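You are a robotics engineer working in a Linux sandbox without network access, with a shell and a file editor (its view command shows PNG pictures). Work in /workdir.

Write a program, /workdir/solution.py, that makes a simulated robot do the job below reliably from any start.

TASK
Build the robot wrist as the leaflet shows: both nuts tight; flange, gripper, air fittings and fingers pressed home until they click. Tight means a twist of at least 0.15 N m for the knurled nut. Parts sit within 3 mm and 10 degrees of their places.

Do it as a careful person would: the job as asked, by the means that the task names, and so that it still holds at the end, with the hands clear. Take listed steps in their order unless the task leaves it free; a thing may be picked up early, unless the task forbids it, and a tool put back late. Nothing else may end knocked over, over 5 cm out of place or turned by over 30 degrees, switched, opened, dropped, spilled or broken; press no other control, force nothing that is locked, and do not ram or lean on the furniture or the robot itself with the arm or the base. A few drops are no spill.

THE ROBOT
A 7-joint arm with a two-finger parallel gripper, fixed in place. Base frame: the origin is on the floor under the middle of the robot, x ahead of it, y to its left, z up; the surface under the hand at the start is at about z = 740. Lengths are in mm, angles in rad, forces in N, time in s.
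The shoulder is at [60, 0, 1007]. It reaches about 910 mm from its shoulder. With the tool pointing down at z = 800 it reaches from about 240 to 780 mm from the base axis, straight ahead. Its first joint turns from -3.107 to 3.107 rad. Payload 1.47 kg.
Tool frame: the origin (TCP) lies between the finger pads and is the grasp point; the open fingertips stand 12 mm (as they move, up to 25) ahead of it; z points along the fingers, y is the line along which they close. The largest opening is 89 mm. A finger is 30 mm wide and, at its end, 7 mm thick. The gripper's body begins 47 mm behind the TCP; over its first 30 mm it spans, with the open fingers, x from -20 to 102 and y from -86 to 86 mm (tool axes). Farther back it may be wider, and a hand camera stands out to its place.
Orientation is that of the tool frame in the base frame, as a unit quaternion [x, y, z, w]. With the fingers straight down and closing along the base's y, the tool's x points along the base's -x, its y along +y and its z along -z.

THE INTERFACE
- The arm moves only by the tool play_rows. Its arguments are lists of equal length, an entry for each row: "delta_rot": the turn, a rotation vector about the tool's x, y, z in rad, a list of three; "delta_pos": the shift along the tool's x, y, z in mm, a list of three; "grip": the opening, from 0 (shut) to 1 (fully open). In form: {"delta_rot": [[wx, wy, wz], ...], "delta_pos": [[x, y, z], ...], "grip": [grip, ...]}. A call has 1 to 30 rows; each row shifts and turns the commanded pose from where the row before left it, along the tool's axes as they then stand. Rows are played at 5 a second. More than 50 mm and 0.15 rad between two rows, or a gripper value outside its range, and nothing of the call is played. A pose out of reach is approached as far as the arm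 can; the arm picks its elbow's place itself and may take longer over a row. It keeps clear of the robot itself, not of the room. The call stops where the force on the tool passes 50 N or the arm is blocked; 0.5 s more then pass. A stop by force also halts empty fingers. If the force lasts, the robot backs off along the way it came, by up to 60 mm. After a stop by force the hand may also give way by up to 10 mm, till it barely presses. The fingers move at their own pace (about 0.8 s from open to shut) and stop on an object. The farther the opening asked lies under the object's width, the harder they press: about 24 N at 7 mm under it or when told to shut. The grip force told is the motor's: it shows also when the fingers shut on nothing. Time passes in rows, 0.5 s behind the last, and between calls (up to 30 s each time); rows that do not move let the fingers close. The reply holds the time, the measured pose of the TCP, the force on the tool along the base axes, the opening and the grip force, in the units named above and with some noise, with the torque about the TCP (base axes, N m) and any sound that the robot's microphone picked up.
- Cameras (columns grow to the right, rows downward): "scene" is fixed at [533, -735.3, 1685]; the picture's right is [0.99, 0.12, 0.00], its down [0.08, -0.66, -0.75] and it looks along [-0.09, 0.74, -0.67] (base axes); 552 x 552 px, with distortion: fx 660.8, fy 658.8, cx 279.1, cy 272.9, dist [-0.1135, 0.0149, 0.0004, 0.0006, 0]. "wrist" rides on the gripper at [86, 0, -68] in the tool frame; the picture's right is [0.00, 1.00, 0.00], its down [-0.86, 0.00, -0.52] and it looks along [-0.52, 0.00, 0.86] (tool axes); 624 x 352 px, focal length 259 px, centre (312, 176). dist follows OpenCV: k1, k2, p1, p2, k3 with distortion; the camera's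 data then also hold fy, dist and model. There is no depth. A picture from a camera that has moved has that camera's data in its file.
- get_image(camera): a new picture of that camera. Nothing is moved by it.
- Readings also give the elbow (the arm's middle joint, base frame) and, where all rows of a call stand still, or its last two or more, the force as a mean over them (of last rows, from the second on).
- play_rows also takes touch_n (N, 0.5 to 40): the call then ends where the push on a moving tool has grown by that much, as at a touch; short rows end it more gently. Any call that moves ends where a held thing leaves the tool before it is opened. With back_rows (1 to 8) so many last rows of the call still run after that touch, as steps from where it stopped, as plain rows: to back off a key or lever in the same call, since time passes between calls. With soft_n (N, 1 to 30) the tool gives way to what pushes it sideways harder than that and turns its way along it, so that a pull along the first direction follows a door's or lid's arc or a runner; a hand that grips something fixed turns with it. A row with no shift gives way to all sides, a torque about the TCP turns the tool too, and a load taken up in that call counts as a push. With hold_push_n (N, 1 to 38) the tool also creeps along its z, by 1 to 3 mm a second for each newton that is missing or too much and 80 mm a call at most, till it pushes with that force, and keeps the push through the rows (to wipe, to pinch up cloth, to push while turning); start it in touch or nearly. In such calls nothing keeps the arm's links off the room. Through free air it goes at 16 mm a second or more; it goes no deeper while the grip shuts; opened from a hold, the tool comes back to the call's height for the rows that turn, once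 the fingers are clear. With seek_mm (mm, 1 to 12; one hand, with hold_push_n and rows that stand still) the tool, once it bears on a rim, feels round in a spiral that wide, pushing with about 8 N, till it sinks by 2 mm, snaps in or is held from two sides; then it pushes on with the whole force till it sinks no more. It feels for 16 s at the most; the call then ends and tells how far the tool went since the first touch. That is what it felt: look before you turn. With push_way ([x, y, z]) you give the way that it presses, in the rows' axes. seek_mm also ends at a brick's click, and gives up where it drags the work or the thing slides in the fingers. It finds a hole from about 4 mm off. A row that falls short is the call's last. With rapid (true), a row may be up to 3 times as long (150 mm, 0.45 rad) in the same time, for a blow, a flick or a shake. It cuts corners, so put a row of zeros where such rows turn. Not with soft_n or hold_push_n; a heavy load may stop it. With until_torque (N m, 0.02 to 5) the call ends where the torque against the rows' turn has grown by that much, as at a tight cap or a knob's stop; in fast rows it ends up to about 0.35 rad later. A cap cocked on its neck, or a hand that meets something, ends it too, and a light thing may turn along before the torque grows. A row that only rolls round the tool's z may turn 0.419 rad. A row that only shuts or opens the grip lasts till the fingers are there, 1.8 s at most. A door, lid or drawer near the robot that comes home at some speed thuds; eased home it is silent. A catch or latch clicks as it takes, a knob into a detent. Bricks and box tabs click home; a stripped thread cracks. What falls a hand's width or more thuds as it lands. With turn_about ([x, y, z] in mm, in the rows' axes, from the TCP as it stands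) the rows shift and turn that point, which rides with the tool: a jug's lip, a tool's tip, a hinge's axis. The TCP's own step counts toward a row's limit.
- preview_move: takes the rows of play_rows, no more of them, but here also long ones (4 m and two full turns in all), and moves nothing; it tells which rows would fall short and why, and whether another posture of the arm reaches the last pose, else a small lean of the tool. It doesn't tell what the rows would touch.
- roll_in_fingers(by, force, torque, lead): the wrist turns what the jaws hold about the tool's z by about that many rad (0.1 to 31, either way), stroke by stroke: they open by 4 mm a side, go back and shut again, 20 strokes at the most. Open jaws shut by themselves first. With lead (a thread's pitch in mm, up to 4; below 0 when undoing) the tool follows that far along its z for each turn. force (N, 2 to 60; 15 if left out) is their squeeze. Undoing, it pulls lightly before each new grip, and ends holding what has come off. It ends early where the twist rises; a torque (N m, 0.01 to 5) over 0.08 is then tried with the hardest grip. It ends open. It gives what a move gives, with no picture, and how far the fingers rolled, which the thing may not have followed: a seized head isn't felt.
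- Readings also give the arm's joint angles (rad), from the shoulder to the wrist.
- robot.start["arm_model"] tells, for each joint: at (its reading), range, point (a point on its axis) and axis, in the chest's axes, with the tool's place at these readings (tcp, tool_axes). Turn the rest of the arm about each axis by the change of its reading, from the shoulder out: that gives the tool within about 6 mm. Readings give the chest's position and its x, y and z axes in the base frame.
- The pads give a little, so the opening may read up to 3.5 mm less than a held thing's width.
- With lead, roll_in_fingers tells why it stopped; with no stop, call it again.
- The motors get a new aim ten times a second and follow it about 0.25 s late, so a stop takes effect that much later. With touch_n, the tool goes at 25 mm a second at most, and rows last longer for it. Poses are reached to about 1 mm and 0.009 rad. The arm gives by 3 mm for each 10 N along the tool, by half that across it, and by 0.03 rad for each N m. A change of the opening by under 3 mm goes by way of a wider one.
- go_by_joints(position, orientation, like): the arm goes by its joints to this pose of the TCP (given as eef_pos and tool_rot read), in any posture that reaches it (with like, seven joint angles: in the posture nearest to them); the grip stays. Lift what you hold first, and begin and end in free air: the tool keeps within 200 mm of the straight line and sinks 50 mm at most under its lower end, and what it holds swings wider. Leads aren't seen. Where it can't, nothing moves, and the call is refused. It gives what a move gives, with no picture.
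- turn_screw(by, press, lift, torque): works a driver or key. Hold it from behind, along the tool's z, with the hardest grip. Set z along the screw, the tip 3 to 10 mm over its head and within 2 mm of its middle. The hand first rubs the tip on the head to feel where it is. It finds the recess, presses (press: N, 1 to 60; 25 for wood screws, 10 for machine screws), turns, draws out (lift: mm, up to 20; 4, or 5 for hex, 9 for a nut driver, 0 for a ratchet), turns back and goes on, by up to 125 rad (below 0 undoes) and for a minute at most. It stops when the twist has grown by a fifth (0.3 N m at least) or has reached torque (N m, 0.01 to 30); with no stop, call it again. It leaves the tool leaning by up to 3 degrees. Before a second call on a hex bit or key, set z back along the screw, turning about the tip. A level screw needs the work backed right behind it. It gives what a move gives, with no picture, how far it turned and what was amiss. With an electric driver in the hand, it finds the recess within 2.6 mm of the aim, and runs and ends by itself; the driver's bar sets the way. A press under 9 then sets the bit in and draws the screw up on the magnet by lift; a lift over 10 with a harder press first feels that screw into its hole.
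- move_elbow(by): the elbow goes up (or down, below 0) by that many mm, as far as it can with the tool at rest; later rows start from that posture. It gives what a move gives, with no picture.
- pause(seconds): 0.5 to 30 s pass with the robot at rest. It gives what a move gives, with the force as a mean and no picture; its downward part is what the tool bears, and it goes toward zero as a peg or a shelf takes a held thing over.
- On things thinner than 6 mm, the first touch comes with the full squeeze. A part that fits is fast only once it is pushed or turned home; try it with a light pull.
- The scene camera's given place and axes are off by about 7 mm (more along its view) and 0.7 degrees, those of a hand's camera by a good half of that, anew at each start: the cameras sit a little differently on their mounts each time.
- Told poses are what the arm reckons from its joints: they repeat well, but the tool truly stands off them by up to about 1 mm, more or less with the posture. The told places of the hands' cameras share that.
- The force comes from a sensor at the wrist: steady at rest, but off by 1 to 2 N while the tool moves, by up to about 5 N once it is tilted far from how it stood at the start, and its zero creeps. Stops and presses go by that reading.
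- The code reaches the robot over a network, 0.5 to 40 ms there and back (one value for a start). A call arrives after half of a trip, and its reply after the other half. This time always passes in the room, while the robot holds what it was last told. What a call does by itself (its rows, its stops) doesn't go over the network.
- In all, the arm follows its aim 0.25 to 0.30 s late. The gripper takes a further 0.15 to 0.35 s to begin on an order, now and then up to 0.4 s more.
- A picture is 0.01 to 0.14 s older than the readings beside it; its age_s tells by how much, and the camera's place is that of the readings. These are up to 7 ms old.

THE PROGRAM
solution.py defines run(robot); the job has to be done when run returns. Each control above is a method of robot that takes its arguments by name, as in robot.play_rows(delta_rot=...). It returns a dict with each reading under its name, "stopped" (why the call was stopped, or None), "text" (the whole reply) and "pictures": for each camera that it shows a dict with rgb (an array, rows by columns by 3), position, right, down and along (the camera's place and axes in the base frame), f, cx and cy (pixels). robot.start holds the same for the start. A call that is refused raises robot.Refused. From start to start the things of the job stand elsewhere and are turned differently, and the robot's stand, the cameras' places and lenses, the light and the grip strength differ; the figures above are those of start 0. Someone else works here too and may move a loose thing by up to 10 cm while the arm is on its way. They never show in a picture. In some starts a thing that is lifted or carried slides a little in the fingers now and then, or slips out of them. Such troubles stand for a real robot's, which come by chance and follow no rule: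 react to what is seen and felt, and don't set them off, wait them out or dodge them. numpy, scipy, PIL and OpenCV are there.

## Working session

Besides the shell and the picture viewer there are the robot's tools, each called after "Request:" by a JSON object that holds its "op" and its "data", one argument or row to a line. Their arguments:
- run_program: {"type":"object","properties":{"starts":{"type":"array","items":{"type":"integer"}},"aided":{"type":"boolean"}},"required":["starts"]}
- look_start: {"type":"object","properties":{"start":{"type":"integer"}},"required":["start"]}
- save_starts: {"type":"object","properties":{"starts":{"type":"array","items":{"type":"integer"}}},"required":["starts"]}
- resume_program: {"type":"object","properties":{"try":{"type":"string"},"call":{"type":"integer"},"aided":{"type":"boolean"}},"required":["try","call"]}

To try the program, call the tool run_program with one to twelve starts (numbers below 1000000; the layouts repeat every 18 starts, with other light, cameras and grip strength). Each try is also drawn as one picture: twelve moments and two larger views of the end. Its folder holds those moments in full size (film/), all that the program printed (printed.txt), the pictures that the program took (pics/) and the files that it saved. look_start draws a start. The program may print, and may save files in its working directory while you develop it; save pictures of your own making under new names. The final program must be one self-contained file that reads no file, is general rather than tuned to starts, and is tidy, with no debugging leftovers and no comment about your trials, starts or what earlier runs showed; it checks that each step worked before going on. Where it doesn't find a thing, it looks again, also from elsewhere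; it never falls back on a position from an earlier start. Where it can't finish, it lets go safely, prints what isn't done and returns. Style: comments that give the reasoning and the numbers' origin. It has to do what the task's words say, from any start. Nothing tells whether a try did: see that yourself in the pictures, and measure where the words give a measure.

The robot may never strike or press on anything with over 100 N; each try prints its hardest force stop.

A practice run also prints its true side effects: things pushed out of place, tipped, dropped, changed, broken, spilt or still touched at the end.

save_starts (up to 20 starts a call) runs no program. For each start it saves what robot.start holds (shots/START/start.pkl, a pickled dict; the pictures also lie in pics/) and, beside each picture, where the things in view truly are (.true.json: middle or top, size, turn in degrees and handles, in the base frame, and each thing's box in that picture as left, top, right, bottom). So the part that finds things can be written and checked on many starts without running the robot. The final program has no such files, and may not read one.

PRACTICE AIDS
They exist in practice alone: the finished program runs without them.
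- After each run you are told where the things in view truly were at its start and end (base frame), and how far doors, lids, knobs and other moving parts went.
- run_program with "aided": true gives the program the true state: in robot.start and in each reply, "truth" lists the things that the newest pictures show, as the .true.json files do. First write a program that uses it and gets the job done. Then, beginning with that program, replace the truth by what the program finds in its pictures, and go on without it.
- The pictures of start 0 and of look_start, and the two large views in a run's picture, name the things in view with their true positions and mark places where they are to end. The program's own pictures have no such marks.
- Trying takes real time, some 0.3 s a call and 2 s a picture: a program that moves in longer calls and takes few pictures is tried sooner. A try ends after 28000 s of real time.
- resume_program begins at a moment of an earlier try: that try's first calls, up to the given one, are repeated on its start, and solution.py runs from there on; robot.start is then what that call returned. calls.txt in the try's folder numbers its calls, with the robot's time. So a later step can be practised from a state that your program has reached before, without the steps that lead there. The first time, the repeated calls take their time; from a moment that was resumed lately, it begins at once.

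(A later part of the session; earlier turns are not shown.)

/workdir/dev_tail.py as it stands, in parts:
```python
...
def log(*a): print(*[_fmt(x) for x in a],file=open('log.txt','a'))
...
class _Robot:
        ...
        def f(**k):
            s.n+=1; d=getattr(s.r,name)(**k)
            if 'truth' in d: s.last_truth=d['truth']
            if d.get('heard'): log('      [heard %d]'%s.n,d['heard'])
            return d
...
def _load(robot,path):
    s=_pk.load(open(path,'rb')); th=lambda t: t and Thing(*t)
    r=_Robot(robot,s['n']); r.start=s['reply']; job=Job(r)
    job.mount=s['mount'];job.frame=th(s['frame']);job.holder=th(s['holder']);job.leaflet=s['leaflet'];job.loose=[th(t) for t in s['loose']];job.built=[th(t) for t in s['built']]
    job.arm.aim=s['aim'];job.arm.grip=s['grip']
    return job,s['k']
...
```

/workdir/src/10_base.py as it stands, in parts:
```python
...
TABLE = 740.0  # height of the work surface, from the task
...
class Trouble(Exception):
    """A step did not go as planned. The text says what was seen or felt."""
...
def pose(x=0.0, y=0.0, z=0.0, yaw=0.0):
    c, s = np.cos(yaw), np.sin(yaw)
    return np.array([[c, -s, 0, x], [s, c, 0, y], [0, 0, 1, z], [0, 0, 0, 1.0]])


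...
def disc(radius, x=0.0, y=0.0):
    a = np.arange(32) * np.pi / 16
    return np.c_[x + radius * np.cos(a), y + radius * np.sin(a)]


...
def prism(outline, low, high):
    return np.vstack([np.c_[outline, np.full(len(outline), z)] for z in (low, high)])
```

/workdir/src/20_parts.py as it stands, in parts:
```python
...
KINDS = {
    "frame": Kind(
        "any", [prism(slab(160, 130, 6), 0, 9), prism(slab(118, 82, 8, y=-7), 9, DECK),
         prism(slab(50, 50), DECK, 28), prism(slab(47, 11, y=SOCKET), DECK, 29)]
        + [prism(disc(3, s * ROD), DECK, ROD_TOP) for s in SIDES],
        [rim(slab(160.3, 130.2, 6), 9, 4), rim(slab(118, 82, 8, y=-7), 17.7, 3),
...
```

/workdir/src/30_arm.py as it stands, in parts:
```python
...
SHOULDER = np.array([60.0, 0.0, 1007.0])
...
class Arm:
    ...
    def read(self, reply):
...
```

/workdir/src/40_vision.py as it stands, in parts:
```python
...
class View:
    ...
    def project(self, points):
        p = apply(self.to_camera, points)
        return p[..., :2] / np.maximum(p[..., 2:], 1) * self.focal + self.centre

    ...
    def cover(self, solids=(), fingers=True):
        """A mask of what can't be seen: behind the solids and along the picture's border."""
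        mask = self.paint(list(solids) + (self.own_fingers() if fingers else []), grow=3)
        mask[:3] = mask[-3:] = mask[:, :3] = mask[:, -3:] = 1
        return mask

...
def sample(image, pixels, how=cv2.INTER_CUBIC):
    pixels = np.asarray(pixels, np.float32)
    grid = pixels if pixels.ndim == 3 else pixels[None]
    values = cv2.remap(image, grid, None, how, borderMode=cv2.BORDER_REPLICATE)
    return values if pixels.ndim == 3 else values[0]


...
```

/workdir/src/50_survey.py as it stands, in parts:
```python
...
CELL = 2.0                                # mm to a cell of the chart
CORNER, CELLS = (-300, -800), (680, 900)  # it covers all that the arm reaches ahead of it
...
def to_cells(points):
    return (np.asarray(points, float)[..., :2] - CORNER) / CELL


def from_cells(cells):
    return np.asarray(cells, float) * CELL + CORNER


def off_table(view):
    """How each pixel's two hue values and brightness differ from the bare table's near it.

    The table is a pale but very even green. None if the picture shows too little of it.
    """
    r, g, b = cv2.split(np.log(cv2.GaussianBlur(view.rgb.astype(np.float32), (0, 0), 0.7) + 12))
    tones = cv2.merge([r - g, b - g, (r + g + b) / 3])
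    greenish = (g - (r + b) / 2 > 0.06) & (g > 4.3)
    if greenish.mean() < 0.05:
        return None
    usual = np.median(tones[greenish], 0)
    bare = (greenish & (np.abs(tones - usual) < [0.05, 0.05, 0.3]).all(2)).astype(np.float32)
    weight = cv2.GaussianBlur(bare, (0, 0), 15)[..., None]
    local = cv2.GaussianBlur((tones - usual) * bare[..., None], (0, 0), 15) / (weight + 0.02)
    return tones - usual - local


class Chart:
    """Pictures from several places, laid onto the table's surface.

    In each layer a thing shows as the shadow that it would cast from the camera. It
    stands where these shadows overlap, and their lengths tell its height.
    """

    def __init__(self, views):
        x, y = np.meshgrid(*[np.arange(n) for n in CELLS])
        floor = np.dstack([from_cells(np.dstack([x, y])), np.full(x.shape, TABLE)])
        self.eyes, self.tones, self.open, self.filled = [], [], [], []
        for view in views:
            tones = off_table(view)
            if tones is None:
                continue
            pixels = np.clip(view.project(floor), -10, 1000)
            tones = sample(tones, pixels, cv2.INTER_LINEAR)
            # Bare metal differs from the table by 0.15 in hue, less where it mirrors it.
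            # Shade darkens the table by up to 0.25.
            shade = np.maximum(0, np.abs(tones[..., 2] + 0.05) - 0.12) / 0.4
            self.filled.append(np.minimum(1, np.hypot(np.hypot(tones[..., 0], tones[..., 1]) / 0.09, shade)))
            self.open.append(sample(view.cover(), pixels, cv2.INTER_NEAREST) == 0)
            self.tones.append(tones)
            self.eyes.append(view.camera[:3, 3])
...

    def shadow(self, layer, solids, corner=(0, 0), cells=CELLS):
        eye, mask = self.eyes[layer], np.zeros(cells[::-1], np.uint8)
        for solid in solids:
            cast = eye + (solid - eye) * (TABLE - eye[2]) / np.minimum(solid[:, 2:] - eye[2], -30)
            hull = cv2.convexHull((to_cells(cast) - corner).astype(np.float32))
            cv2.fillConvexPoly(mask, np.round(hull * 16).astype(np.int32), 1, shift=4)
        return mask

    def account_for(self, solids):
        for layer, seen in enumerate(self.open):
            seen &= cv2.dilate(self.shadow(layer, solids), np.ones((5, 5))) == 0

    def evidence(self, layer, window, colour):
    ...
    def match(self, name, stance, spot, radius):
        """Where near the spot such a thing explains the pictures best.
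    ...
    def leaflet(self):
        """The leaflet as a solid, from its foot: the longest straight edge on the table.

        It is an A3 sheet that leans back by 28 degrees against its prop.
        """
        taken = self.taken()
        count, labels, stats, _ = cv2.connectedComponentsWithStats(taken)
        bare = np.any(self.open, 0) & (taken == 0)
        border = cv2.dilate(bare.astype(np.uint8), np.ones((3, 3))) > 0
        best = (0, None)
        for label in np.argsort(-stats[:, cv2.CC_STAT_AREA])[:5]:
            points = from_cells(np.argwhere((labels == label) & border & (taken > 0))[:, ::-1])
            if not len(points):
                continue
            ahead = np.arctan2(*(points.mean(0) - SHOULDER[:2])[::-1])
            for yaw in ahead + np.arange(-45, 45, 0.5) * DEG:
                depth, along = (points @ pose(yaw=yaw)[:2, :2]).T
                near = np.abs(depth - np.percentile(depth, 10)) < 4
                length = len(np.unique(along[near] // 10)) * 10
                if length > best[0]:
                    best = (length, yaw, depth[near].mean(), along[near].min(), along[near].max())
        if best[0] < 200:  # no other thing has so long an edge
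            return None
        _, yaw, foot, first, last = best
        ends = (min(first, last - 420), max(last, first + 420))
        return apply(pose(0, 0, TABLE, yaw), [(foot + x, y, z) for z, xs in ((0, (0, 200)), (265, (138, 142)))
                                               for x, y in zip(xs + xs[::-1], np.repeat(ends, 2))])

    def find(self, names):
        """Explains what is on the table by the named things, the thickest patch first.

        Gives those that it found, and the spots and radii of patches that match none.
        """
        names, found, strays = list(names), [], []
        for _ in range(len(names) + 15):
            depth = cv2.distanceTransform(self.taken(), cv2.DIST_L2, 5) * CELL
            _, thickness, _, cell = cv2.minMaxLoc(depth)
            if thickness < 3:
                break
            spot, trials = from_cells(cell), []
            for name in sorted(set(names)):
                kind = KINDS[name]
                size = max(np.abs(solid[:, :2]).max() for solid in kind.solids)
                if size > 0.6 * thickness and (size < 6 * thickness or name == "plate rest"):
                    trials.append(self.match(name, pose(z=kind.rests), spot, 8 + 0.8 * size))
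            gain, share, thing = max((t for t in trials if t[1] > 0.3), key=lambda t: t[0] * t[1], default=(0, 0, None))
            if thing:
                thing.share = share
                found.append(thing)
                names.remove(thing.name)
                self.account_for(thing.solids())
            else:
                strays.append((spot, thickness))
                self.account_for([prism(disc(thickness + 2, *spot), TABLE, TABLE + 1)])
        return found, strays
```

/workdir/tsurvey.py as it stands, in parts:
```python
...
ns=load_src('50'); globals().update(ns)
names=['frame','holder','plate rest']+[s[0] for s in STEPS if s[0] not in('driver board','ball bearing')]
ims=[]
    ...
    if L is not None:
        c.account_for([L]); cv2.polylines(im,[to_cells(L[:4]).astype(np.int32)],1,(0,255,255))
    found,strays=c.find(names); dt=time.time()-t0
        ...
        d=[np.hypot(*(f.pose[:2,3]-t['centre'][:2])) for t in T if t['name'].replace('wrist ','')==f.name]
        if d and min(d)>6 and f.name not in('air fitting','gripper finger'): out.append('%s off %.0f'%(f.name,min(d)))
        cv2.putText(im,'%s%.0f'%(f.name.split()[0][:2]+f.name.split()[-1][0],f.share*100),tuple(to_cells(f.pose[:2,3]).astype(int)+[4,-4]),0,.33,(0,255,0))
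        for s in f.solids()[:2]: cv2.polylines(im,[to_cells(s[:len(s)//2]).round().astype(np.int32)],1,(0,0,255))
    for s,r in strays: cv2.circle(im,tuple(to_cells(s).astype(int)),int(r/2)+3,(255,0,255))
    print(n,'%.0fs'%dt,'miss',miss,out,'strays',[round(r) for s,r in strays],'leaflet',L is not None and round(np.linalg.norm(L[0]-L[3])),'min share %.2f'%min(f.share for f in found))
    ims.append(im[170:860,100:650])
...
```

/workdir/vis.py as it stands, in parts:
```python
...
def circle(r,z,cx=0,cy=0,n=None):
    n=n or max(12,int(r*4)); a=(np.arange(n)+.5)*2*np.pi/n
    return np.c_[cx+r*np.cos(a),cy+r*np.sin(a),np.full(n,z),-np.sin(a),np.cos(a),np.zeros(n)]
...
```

View /workdir/tmp/a.png

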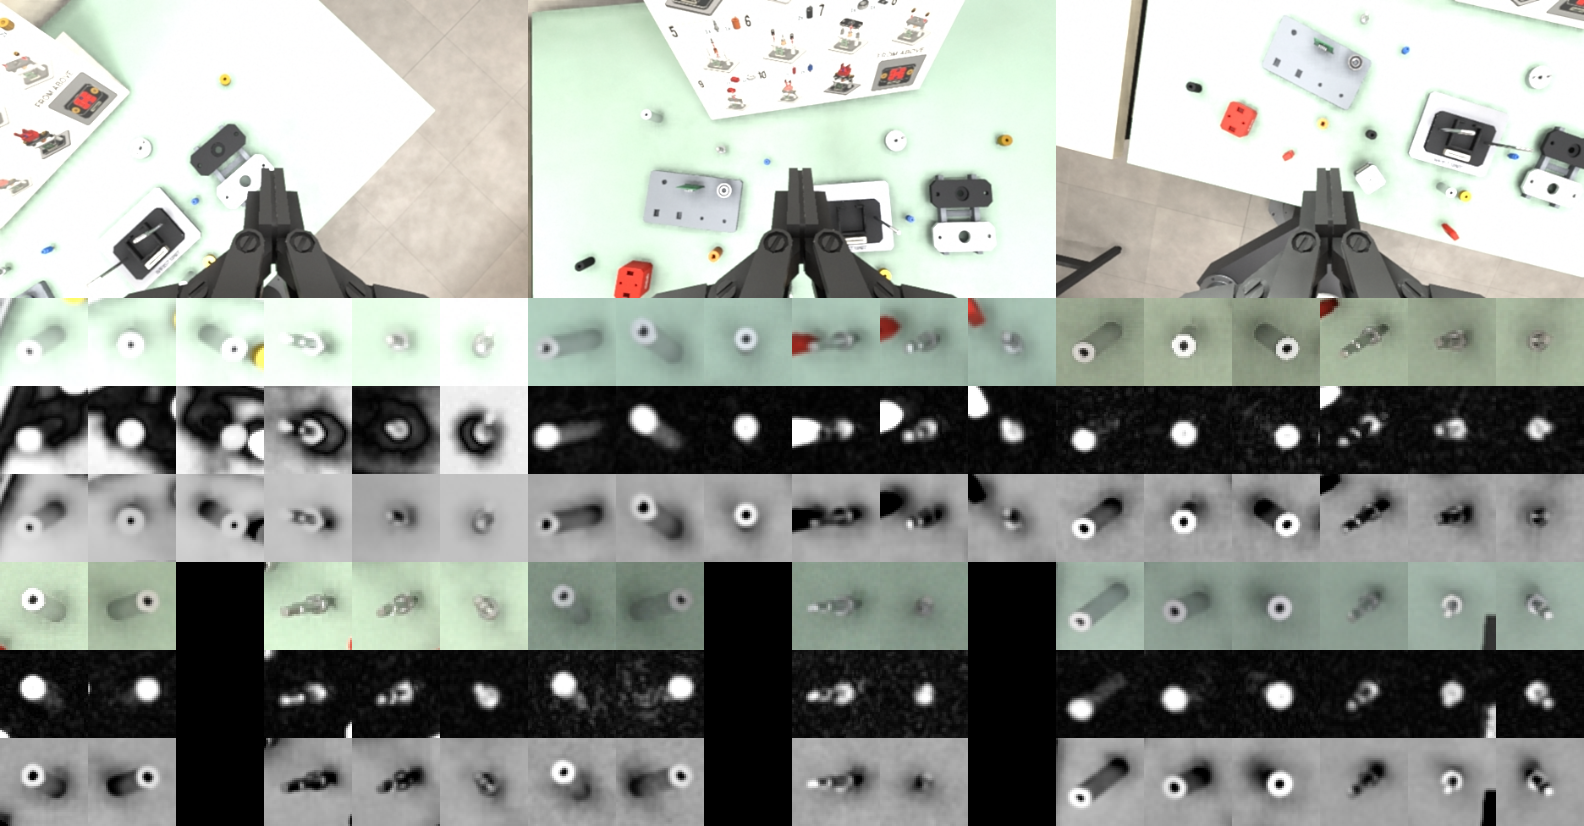

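```bash
cd /workdir && python3 - <<'EOF'
s=open('src/50_survey.py').read()
a=s.index('def off_table'); b=s.index('    def shadow(')
s=s[:a]+'''def off_table(view):
    """How each pixel's two hue values and brightness differ from the bare table's near it.

    The table is a pale but very even green. Where it is overexposed nothing can be told
    from it; the mask of that glare is the second result. None if there is too little table.
    """
    rgb = cv2.GaussianBlur(view.rgb.astype(np.float32), (0, 0), 0.7)
    r, g, b = cv2.split(np.log(rgb + 12))
    tones, clipped = cv2.merge([r - g, b - g, (r + g + b) / 3]), rgb[..., 1] > 249
    greenish = (g - (r + b) / 2 > 0.06) & (g > 4.3) & ~clipped
    if greenish.mean() < 0.02:
        return None
    tones -= np.median(tones[greenish], 0)
    bare = greenish & (np.abs(tones) < [0.05, 0.05, 0.3]).all(2)
    glare = clipped & (np.percentile(rgb[bare, 1], 95) > 240)

    def near(image, mask):
        blurred = [cv2.GaussianBlur(np.float32(i), (0, 0), 15) for i in (image * mask, mask)]
        return blurred[0] / (blurred[1] + 0.02)

    return cv2.merge([tone - near(tone, mask)
                      for tone, mask in zip(cv2.split(tones), (bare, bare, bare | glare))]), glare


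class Chart:
    """Pictures from several places, laid onto the table's surface.

    In each layer a thing shows as the shadow that it would cast from the camera. It
    stands where these shadows overlap, and their lengths tell its height.
    """

    def __init__(self, views):
        x, y = np.meshgrid(*[np.arange(n) for n in CELLS])
        floor = np.dstack([from_cells(np.dstack([x, y])), np.full(x.shape, TABLE)])
        self.eyes, self.tones, self.open, self.filled = [], [], [], []
        for view in views:
            tones, glare = off_table(view) or (None, None)
            if tones is None:
                continue
            pixels = np.clip(view.project(floor), -10, 1000)
            tones = sample(tones, pixels, cv2.INTER_LINEAR)
            # Bare metal differs from the table by 0.15 in hue. Where it mirrors the table
            # it is only darker, by some 0.25; soft shade reaches 0.1.
            hue, shade = np.hypot(tones[..., 0], tones[..., 1]), np.abs(tones[..., 2]) - 0.07
            self.filled.append(np.minimum(1, np.hypot(hue / 0.09, np.maximum(0, shade) / 0.18)))
            self.open.append(sample(view.cover() | glare, pixels, cv2.INTER_NEAREST) == 0)
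            self.tones.append(tones)
            self.eyes.append(view.camera[:3, 3])
        if not self.eyes:
            raise Trouble("the table is not in sight")
        votes = np.sum([seen * np.sign(0.4 - filled) for seen, filled in zip(self.open, self.filled)], 0)
        bare = cv2.morphologyEx((votes > 0).astype(np.uint8), cv2.MORPH_OPEN, np.ones((9, 9)))
        table = cv2.fillConvexPoly(0 * bare, cv2.convexHull(cv2.findNonZero(bare)), 1)
        self.table = (cv2.erode(table, np.ones((7, 7))) > 0) & (
            np.linalg.norm(floor[..., :2] - SHOULDER[:2], axis=2) < 930)
        self.open = [seen & self.table for seen in self.open]

    def taken(self, height=7.0):
        """Cells at that height that all pictures show filled by something not yet explained."""
        total, count, least = 0, 0, 1
        for eye, filled, seen in zip(self.eyes, self.filled, self.open):
            scale = 1 - height / (eye[2] - TABLE)
            lift = np.c_[scale * np.eye(2), (1 - scale) * to_cells(eye)]
            filled = cv2.warpAffine(filled, lift, CELLS)
            seen = cv2.warpAffine(seen.astype(np.uint8), lift, CELLS, flags=cv2.INTER_NEAREST)
            total, count = total + filled * seen, count + seen
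            least = np.minimum(least, filled + 1 - seen)
        return ((total > 0.5 * count) & (least > 0.2)).astype(np.uint8)

'''+s[b:]
s=s.replace('''    def account_for(self, solids):
        for layer, seen in enumerate(self.open):
            seen &= cv2.dilate(self.shadow(layer, solids), np.ones((5, 5))) == 0
''','''    def account_for(self, solids, margin):
        """Takes what the solids hide out of the chart, and their shade within the margin."""
        solids = [np.vstack([solid, solid * [1, 1, 0] + [0, 0, TABLE]]) for solid in solids]
        ring = cv2.getStructuringElement(cv2.MORPH_ELLIPSE, (2 * int(margin / CELL) + 1,) * 2)
        for layer, seen in enumerate(self.open):
            seen &= cv2.dilate(self.shadow(layer, solids), ring) == 0
''')
s=s.replace("        taken = self.taken()\n        count,","        taken = self.taken(0)\n        count,")
a=s.index('    def find(')
s=s[:a]+'''    def find(self, names):
        """Explains what is on the table by the named things, the thickest patch first.

        Gives the things that it found, and the best guesses at the patches left over.
        """
        trials, guesses = [], []
        for patch in range(len(names) + 20):
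            depth = cv2.distanceTransform(self.taken(), cv2.DIST_L2, 5) * CELL
            _, thickness, _, cell = cv2.minMaxLoc(depth)
            if thickness < 3:
                break
            spot, matches = from_cells(cell), []
            for name in sorted(set(names)):
                kind = KINDS[name]
                size = max(np.abs(solid[:, :2]).max() for solid in kind.solids)
                if size > 0.5 * thickness and size < 6 * thickness:
                    matches.append(self.match(name, pose(z=kind.rests), spot, 8 + 0.8 * size))
            matches = [(gain * share, share, thing) for gain, share, thing in matches if share > 0.25]
            if matches:
                most, _, thing = max(matches, key=lambda m: m[0])
                trials += [(share * worth / most, patch, t) for worth, share, t in matches]
                guesses.append((patch, thing))
                self.account_for(thing.solids(), 12 if thickness > 20 else 6)
            self.account_for([prism(disc(thickness, *spot), TABLE, TABLE + 7)], 4)
        names, found = list(names), {}
        for score, patch, thing in sorted(trials, key=lambda t: -t[0]):
            if thing.name in names and patch not in found and score > 0.15:
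                thing.share = score
                found[patch] = thing
                names.remove(thing.name)
        return list(found.values()), [thing for patch, thing in guesses if patch not in found]


'''
open('src/50_survey.py','w').write(s)
s=open('tsurvey.py').read()
s=s.replace("c.account_for([L]);","c.account_for([L],16);").replace("'holder','plate rest']","'holder']")
s=s.replace("for s,r in strays: cv2.circle(im,tuple(to_cells(s).astype(int)),int(r/2)+3,(255,0,255))","for s in strays: cv2.circle(im,tuple(to_cells(s.pose[:2,3]).astype(int)),6,(255,0,255))").replace("[round(r) for s,r in strays]","[s.name for s in strays]")
s=s.replace("min(f.share for f in found))","min(f.share for f in found),[round(f.share,2) for f in found if f.name in('long spacer','output shaft')])")
s=s.replace("if d and min(d)>6","if d and min(d)>6.5")
open('tsurvey.py','w').write(s)
EOF
(python3 tsurvey.py 6 1 8 2 10 11 12 13 15 > tmp/o1.txt & python3 tsurvey.py 4 5 3 > tmp/o2.txt; wait; python3 tsurvey.py 0 9 7 14 16 17; cat tmp/o1.txt tmp/o2.txt)
```

```text
0 44s miss ['bearing plate'] ['output shaft off 229'] strays ['output shaft'] leaflet 429 min share 0.53 [np.float64(0.8), np.float64(0.62), np.float64(0.53)]
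9 12s miss ['stepper motor', 'long spacer', 'motor plate', 'shaft coupling', 'short spacer', 'bearing plate', 'knurled nut', 'knurled nut', 'gripper body', 'air fitting', 'gripper finger', 'gripper finger'] [] strays [] leaflet 423 min share 0.30 [np.float64(0.69), np.float64(0.3)]
7 38s miss ['bearing plate'] [] strays [] leaflet 435 min share 0.66 [np.float64(0.78), np.float64(0.68), np.float64(0.67)]
14 36s miss ['bearing plate', 'air fitting'] [] strays [] leaflet 436 min share 0.56 [np.float64(0.9), np.float64(0.75), np.float64(0.7)]
16 35s miss ['motor plate'] [] strays [] leaflet 437 min share 0.52 [np.float64(0.7), np.float64(0.61), np.float64(0.55)]
17 43s miss ['bearing plate'] ['motor plate off 8'] strays ['holder', 'output shaft'] leaflet 427 min share 0.49 [np.float64(0.7), np.float64(0.6), np.float64(0.49)]
6 36s miss ['bearing plate'] ['motor plate off 12'] strays [] leaflet 435 min share 0.47 [np.float64(0.72), np.float64(0.69), np.float64(0.65)]
1 27s miss ['bearing plate', 'gripper body'] [] strays [] leaflet 498 min share 0.62 [np.float64(0.79), np.float64(0.76), np.float64(0.66)]
8 35s miss ['bearing plate'] [] strays [] leaflet 427 min share 0.66 [np.float64(0.69), np.float64(0.68), np.float64(0.67)]
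2 31s miss ['bearing plate'] [] strays [] leaflet 428 min share 0.65 [np.float64(0.77), np.float64(0.73), np.float64(0.68)]
10 30s miss ['bearing plate'] [] strays [] leaflet 431 min share 0.59 [np.float64(0.72), np.float64(0.69), np.float64(0.59)]
11 25s miss ['bearing plate'] [] strays [] leaflet 431 min share 0.65 [np.float64(0.75), np.float64(0.69), np.float64(0.65)]
12 45s miss [] ['frame off 374', 'motor plate off 524', 'long spacer off 584'] strays ['frame', 'frame', 'frame', 'stepper motor', 'motor plate', 'long spacer', 'tool flange'] leaflet False min share 0.40 [np.float64(0.85), np.float64(0.71), np.float64(0.7)]
13 35s miss ['bearing plate'] [] strays [] leaflet 425 min share 0.67 [np.float64(0.74), np.float64(0.72), np.float64(0.69)]
15 40s miss ['bearing plate'] [] strays [] leaflet 428 min share 0.52 [np.float64(0.76), np.float64(0.69), np.float64(0.52)]
4 32s miss ['bearing plate'] [] strays [] leaflet 431 min share 0.60 [np.float64(0.82), np.float64(0.6), np.float64(0.6)]
5 39s miss ['bearing plate'] [] strays ['stepper motor'] leaflet 434 min share 0.51 [np.float64(0.78), np.float64(0.78), np.float64(0.75)]
3 39s miss ['bearing plate'] [] strays [] leaflet 438 min share 0.64 [np.float64(0.71), np.float64(0.66), np.float64(0.64)]
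```

View /workdir/tmp/a.png

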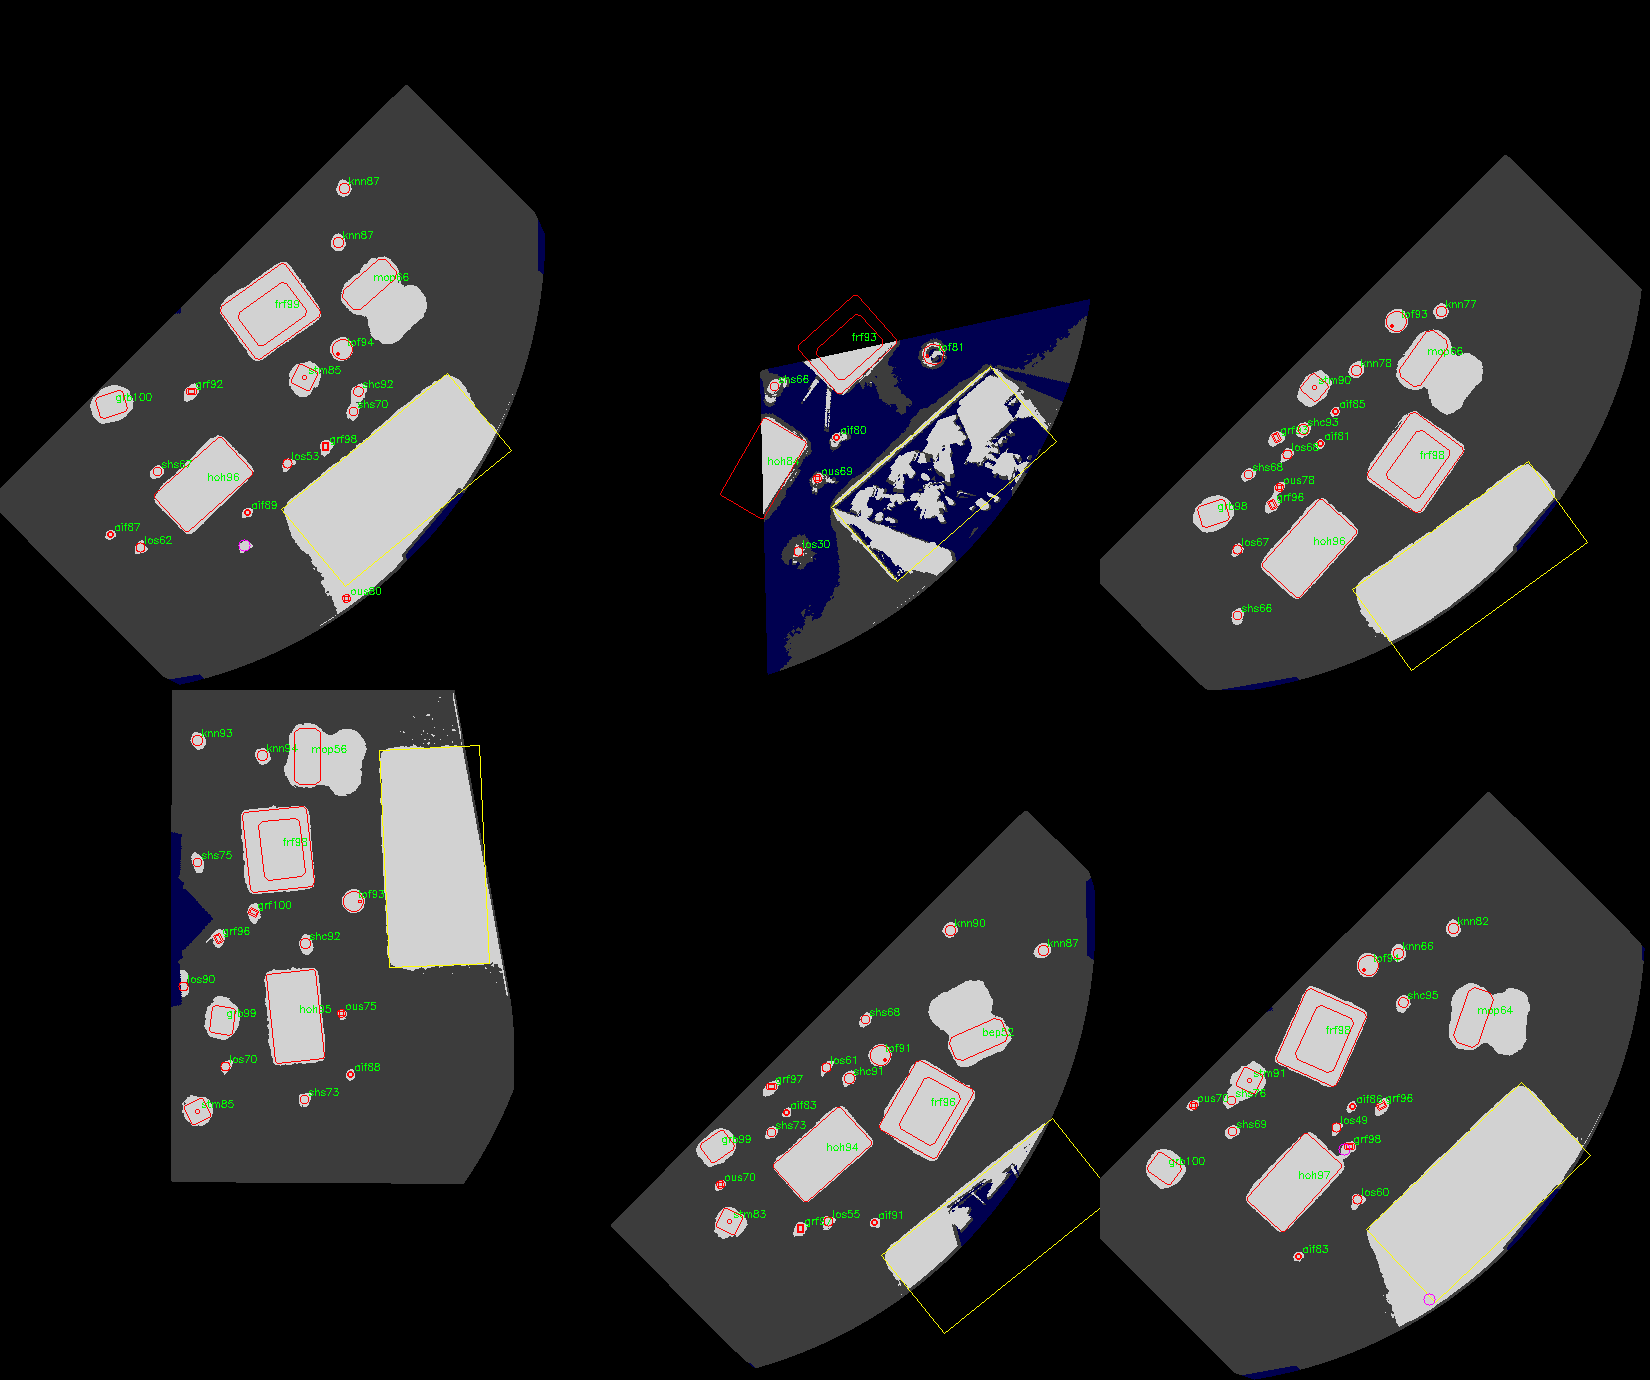

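```bash
cd /workdir && ls && wc -l src/* && cat mk.sh dev_tail.py && cat src/10_base.py src/20_parts.py
```

```text
__pycache__
crops.py
dev_tail.py
geo.py
lib.py
m1.py
m2.py
m3.py
m4.py
mk.sh
pics
runs
shots
solution.py
src
start0
sw.py
tmp
tplan.py
tsurvey.py
vis.py
  116 src/10_base.py
  130 src/20_parts.py
  150 src/30_arm.py
  200 src/40_vision.py
  205 src/50_survey.py
   96 src/60_plan.py
  204 src/70_job.py
 1101 total
#!/bin/bash
# [EXP=file] mk.sh LAST [state file]
cd /workdir; cat src/*.py dev_tail.py $EXP > solution.py
echo "LAST=${1:-99}" >> solution.py
if [ -n "$2" ]; then echo "RESUME='/workdir/$2'" >> solution.py; python3 -c "import pickle;print('call',pickle.load(open('$2','rb'))['n'])"; else echo "RESUME=None" >> solution.py; fi
python3 -m py_compile solution.py

# ===== development tail =====
import pickle as _pk, os as _os
np.set_printoptions(precision=2,suppress=True,linewidth=200)
def _fmt(a):
    if isinstance(a,np.ndarray) and a.shape==(4,4):
        return '<%.2f %.2f %.2f | %.1f %.1f %.1f>'%(*a[:3,3],*(rotvec_of(a)/DEG))
    if isinstance(a,(float,np.floating)): return '%.2f'%a
    return str(a)
def log(*a): print(*[_fmt(x) for x in a],file=open('log.txt','a'))
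_STD={'stopped','text','t','eef_pos','tool_rot','force','ft_torque','opening','grasp_force','joint angles','elbow','chest position','chest axes','truth','pictures',"joints allow a turn about the tool's z of",'mean force'}
def extra(r): return {k:v for k,v in r.items() if k not in _STD or (k=='stopped' and v) if not k.startswith('stopped in')}
_shown=[]
def show(view,kind,T):
    uv=view.project(apply(T,view.edges(kind,T)[:,:3])); c=(uv.min(0)+uv.max(0))/2; r=np.ptp(uv,axis=0).max()/2+14; s=110/r
    im=cv2.warpAffine(view.rgb[:,:,::-1],np.array([[s,0,110-s*c[0]],[0,s,110-s*c[1]]]),(220,220),flags=cv2.INTER_CUBIC)
    im=(255*(im/255.)**.7).astype(np.uint8)
    for q in ((uv-c)*s+110)[::2]: cv2.circle(im,(int(q[0]*16),int(q[1]*16)),12,(255,0,255),-1,cv2.LINE_AA,4)
    _shown.append(im); ims=_shown+[im*0]*(-len(_shown)%9)
    cv2.imwrite('shown.png',np.vstack([np.hstack(ims[i:i+9]) for i in range(0,len(ims),9)]))
class _Robot:
    def __init__(s,robot,n=0): s.r=robot; s.n=n; s.Refused=robot.Refused; s.start=robot.start; s.truth={}
    def __getattr__(s,name):
        def f(**k):
            s.n+=1; d=getattr(s.r,name)(**k)
            if 'truth' in d: s.last_truth=d['truth']
            if d.get('heard'): log('      [heard %d]'%s.n,d['heard'])
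            return d
        return f
def _save(job,k):
    r=job.arm.robot
    th=lambda t: t and (t.name,t.pose)
    _pk.dump(dict(n=r.n,k=k,mount=job.mount,frame=th(job.frame),holder=th(job.holder),leaflet=job.leaflet,loose=[th(t) for t in job.loose],built=[th(t) for t in job.built],aim=job.arm.aim,tool=job.arm.tool,grip=job.arm.grip,reply={a:b for a,b in job.arm.reply.items() if a!='pictures'}),open('state%02d.pkl'%k,'wb'))
def _load(robot,path):
    s=_pk.load(open(path,'rb')); th=lambda t: t and Thing(*t)
    r=_Robot(robot,s['n']); r.start=s['reply']; job=Job(r)
    job.mount=s['mount'];job.frame=th(s['frame']);job.holder=th(s['holder']);job.leaflet=s['leaflet'];job.loose=[th(t) for t in s['loose']];job.built=[th(t) for t in s['built']]
    job.arm.aim=s['aim'];job.arm.grip=s['grip']
    return job,s['k']
def _from_truth(t):
    T=pose(*t['centre'][:2],t['foot_top_z'][0],t['yaw']*DEG)
    if t['name']=='stepper motor': T=T@pose(0,-3.5)
    if t['name']=='driver board': T=T@pose(0,3)
    return Thing(t['name'],T)
def run(robot):
    if 'arm_model' not in robot.start or RESUME:
        job,k0=_load(robot,RESUME)
    else:
        job=Job(_Robot(robot)); k0=0
        T=[_from_truth(t) for t in robot.start['truth']]
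        job.frame=Thing('frame',T[0].pose); job.loose=T[1:16]
        job.loose+=[Thing('gripper finger',pose(281,322,740,-129*DEG)),Thing('gripper finger',pose(550,432,740,172*DEG)),Thing('air fitting',pose(121,608,740)),Thing('air fitting',pose(394,563,740))]
        job.holder=Thing('holder',pose(308,508,740,-45*DEG))
        A=np.array([478.5,568.6,740]);u=np.array([.78,-.625,0]);v=np.array([.625*.47,.78*.47,.883])
        job.leaflet=np.array([A+u*a+v*b for a in range(0,421,10) for b in range(0,301,10)])
        job.calibrate()
    for k in range(k0,min(len(STEPS),LAST+1)):
        _save(job,k); log('STEP',k,STEPS[k][0],'call',job.arm.robot.n)
        try: job.step(*STEPS[k])
        except Trouble as e:
            log('TROUBLE',e)
            if 'not where' in str(e):
                t=[t for t in job.arm.robot.last_truth if t['name']==STEPS[k][0]][0]
                next(x for x in job.loose if x.name==t['name']).pose=_from_truth(t).pose
                job.step(*STEPS[k])
            else: break
        log('   truth',[(inv(job.frame.pose)@_from_truth(t).pose)[:3,3].round(1).tolist()+[round(wrap(t['yaw']-yaw_of(job.frame.pose)/DEG,360)),t['tilt']] for t in job.arm.robot.last_truth if t['name']==STEPS[k][0] and np.hypot(*(t['centre'][:2]-job.frame.pose[:2,3]))<80])
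    _save(job,k+1)
"""Builds the robot wrist of the leaflet.

The wrist camera surveys the table and is then calibrated on the wrist frame. Each part
in turn is looked at closely, gripped, checked in the hand, felt into its place and
checked there, by the height at which it stopped, by its click and by a new picture.

Lengths are in mm and angles in rad. Poses are 4 x 4 matrices in the base frame.
"""
from dataclasses import dataclass, field

import cv2
import numpy as np
from scipy.spatial.transform import Rotation

TABLE = 740.0  # height of the work surface, from the task
DEG = np.pi / 180


class Trouble(Exception):
    """A step did not go as planned. The text says what was seen or felt."""


# ---------------------------------------------------------------------------- geometry

def pose(x=0.0, y=0.0, z=0.0, yaw=0.0):
    c, s = np.cos(yaw), np.sin(yaw)
    return np.array([[c, -s, 0, x], [s, c, 0, y], [0, 0, 1, z], [0, 0, 0, 1.0]])


def turn(rotvec):
    T = np.eye(4)
    T[:3, :3] = cv2.Rodrigues(np.asarray(rotvec, float))[0]
    return T


def inv(T):
    out = np.eye(4)
    out[:3, :3] = T[:3, :3].T
    out[:3, 3] = -T[:3, :3].T @ T[:3, 3]
    return out


def apply(T, points):
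    return np.asarray(points, float) @ T[:3, :3].T + T[:3, 3]


def shifted(T, x=0.0, y=0.0, z=0.0):
    """The pose moved along the base's axes."""
    return pose(x, y, z) @ T


def yaw_of(T):
    return np.arctan2(T[1, 0], T[0, 0])


def tilt_of(T):
    return np.arccos(np.clip(abs(T[2, 2]), 0, 1))


def wrap(angle, period=2 * np.pi):
    return (angle + period / 2) % period - period / 2


def rotvec_of(T):
    return Rotation.from_matrix(T[:3, :3]).as_rotvec()


def apart(A, B):
    """Distance of two poses, seen from above."""
    return float(np.hypot(*(A[:2, 3] - B[:2, 3])))


def pointing_down(x, y, z, yaw, lean=0.0):
    """A tool pose: its x (the camera's side) along yaw, its fingers leaning that way."""
    return pose(x, y, z, yaw) @ np.diag([1.0, -1, -1, 1]) @ turn([0, lean, 0])


def disc(radius, x=0.0, y=0.0):
    a = np.arange(32) * np.pi / 16
    return np.c_[x + radius * np.cos(a), y + radius * np.sin(a)]


def slab(length, width, corner=0.0, x=0.0, y=0.0):
    """A rectangle with cut corners."""
    a, b, c = length / 2, width / 2, corner
    half = [(a, c - b), (a, b - c), (a - c, b), (c - a, b)] if c else [(a, -b), (a, b)]
    return np.vstack([half, -np.array(half)]) + [x, y]


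def key(radius, flat):
    """A round section with two flats, which face along y."""
    a = np.arcsin(flat / radius) * np.array([-1, -1 / 3, 1 / 3, 1])
    half = radius * np.c_[np.cos(a), np.sin(a)]
    return np.vstack([half, -half])


def along_loop(corners, step):
    """Evenly spaced samples of a closed polygon; a row is a point and its tangent."""
    sides = np.roll(corners, -1, 0) - corners
    lengths = np.linalg.norm(sides, axis=1) + 1e-9
    ends = np.cumsum(lengths)
    count = max(12, 2 * int(ends[-1] / step / 2))
    s = (np.arange(count) + 0.5) * ends[-1] / count
    i = np.searchsorted(ends, s)
    tangents = sides[i] / lengths[i, None]
    return np.c_[corners[i] + tangents * (s - ends[i] + lengths[i])[:, None], tangents]


def rim(outline, z, step=1.5):
    return along_loop(np.c_[outline, np.full(len(outline), z)], step)


def prism(outline, low, high):
    return np.vstack([np.c_[outline, np.full(len(outline), z)] for z in (low, high)])


# --------------------------------------------------------------------------- the parts
# All sizes were measured on close pictures of the parts. A part's origin is the middle of
# its underside, and its axes are those that it has in the finished wrist: x along the
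# line of the two rods, y away from the board's socket.

@dataclass
class Kind:
    colour: str
    solids: list              # convex pieces: what it hides and what the hand must miss
    rims: list                # edges that are seen from above
    outline: int = None       # the solid whose silhouette is fitted as well
    turns: int = 0            # how often it repeats in a full turn; 0: it is round
    rests: float = 0.0        # height of its underside over the table, as laid out
    width: float = 0.0        # between the pads
    tips: float = 0.0         # height of the fingertips on it when gripped
    flats: tuple = ()         # the tool's yaws on it that meet flats; none: any yaw
    lead: float = 0.0         # how far over its seat it first meets the wrist
    clicks: bool = False
    height: float = field(init=False)

    def __post_init__(self):
        self.rims = np.vstack(self.rims)
        self.height = max(solid[:, 2].max() for solid in self.solids)


ROD = 46.0        # the rods stand this far from the frame's middle
ROD_TOP = 113.0
DECK = 20.0       # top of the frame's black plate, on which the stack is built
SOCKET = -37.0    # y of the board's socket
SIDES = (1, -1)
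ALONG, ACROSS = (0.0, np.pi), (np.pi / 2, -np.pi / 2)
PLATE = slab(114, 52, 10)

KINDS = {
    "frame": Kind(
        "any", [prism(slab(160, 130, 6), 0, 9), prism(slab(118, 82, 8, y=-7), 9, DECK),
         prism(slab(50, 50), DECK, 28), prism(slab(47, 11, y=SOCKET), DECK, 29)]
        + [prism(disc(3, s * ROD), DECK, ROD_TOP) for s in SIDES],
        [rim(slab(160.3, 130.2, 6), 9, 4), rim(slab(118, 82, 8, y=-7), 17.7, 3),
         rim(slab(47.5, 11.4, y=SOCKET), 28.6, 2)], turns=1),
    "holder": Kind(
        "grey", [prism(slab(180, 100, 4), 0, 10)],
        [rim(slab(180.2, 100, 4), 10, 4)]
        + [rim(slab(8.6, 12.6, x=x, y=-30), 10) for x in (-62, -22)], turns=1),
    "plate rest": Kind(
        "grey", [prism(slab(10, 150, x=32 * s), 0, 12) for s in SIDES] + [prism(slab(54, 12), 0, 3)],
        [rim(slab(10, 150, x=32 * s), 12, 4) for s in SIDES], turns=2),
    "stepper motor": Kind(
        "grey", [prism(slab(42, 42, 4), 0, 38), prism(disc(4), 38, 51), prism(slab(16, 7, y=24.5), 3, 12)],
        [rim(slab(42, 42, 4), 37.8, 2)]
        + [rim(disc(1.2, 15.5 * a, 15.5 * b), 38.5) for a in SIDES for b in SIDES],
        turns=1, width=42, tips=22, flats=ALONG, lead=10),
    "driver board": Kind(
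        "green", [prism(slab(36, 1.6), 0, 42), prism(slab(16, 6, y=-3.8), 13, 29)],
        [rim(slab(36, 1.6), 42)], outline=0,
        turns=1, rests=4, width=1.6, tips=32, flats=ALONG, lead=9),
    "long spacer": Kind(
        "grey", [prism(disc(9), 0, 38)], [rim(disc(9), 37.8), rim(disc(3.2), 37.8)],
        width=18, tips=29, lead=ROD_TOP - DECK),
    "motor plate": Kind(
        "grey", [prism(PLATE, 0, 6)],
        [rim(PLATE, 6, 3), rim(disc(11.6), 6, 2)] + [rim(disc(3.4, s * ROD), 6) for s in SIDES],
        turns=2, rests=12, width=52, tips=-0.5, flats=ALONG, lead=ROD_TOP - 58),
    "shaft coupling": Kind(
        "orange", [prism(disc(10), 0, 24)], [rim(disc(10), 24), rim(key(4.6, 3.5), 23.3, 0.8)],
        turns=2, width=20, tips=12, lead=11),
    "output shaft": Kind(
        "grey", [prism(disc(8), 10, 15), prism(disc(5), 15, 29), prism(key(4, 3), 0, 38)],
        [rim(disc(8), 14.3), rim(key(4.05, 3), 37.3, 0.8)],
        turns=2, width=10, tips=16.5, lead=10),
    "short spacer": Kind(
        "black", [prism(disc(8.9), 0.3, 23.7)], [rim(disc(3.2), 23.7)], outline=0,
        width=18, tips=12, lead=ROD_TOP - 64),
    "bearing plate": Kind(
        "black", [prism(PLATE, 0, 7.7)],
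        [rim(disc(13.1), 7.7, 3)] + [rim(disc(3.3, s * ROD), 7.7) for s in SIDES], outline=0,
        turns=2, rests=12, width=52, tips=-0.5, flats=ALONG, lead=ROD_TOP - 88),
    "ball bearing": Kind(
        "grey", [prism(disc(13), 0, 8)], [rim(disc(r), 8) for r in (13, 10.8, 7.2)],
        rests=19, width=26, tips=3, lead=20),
    "knurled nut": Kind(
        "yellow", [prism(disc(10.7), 0.3, 12.7)], [rim(disc(10.7), 12.7), rim(disc(3.1), 12.7)],
        width=22, tips=3, lead=ROD_TOP - 96),
    "tool flange": Kind(
        "grey", [prism(disc(20), 0, 10)] + [prism(disc(2.5, 13 * s), 10, 17) for s in SIDES],
        [rim(disc(20), 9.7, 2), rim(key(4.3, 3.3), 9.7, 1)]
        + [rim(disc(2.5, 13 * s), 16.2) for s in SIDES],
        turns=2, width=40, tips=2.5, lead=9, clicks=True),
    "gripper body": Kind(
        "red", [prism(slab(56, 46, 5), 0.3, 29.5)],
        [rim(slab(7.9, 11.7, x=19 * s), 29.6) for s in SIDES]
        + [rim(disc(2.3, y=14 * s), 29.5) for s in SIDES], outline=0,
        turns=2, width=46, tips=12, flats=ALONG, lead=7, clicks=True),
    "air fitting": Kind(
        "blue", [prism(disc(6), 6, 16.5), prism(disc(4.7), 16.5, 21), prism(disc(2.3), 0, 6)],
        [rim(disc(1.7), 21.3), rim(disc(4.7), 20.3)], outline=0,
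        width=12, tips=9, lead=6, clicks=True),
    "gripper finger": Kind(
        "red", [prism(slab(12, 18, 1.3), 9, 40.5), prism(slab(8, 12), 0, 42)],
        [rim(slab(12, 17.6, 1.4), 40.3)], outline=0,
        turns=2, width=18, tips=26, flats=ALONG, lead=9, clicks=True),
}

# The leaflet's order: each part with the place of its underside in the frame's axes.
STEPS = [
    ("stepper motor", 0, 0, DECK), ("driver board", 0, SOCKET, DECK),
    ("long spacer", ROD, 0, DECK), ("long spacer", -ROD, 0, DECK),
    ("motor plate", 0, 0, 58), ("shaft coupling", 0, 0, 60), ("output shaft", 0, 0, 73),
    ("short spacer", ROD, 0, 64), ("short spacer", -ROD, 0, 64),
    ("bearing plate", 0, 0, 88), ("ball bearing", 0, 0, 91),
    ("knurled nut", ROD, 0, 96), ("knurled nut", -ROD, 0, 96),
    ("tool flange", 0, 0, 102), ("gripper body", 0, 0, 112),
    ("air fitting", 0, 14, 136), ("air fitting", 0, -14, 136),
    ("gripper finger", 19, 0, 133), ("gripper finger", -19, 0, 133),
]


@dataclass(eq=False)
class Thing:
    name: str
    pose: np.ndarray

    @property
    def kind(self):
        return KINDS[self.name]

    def solids(self):
        return [apply(self.pose, solid) for solid in self.kind.solids]
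```

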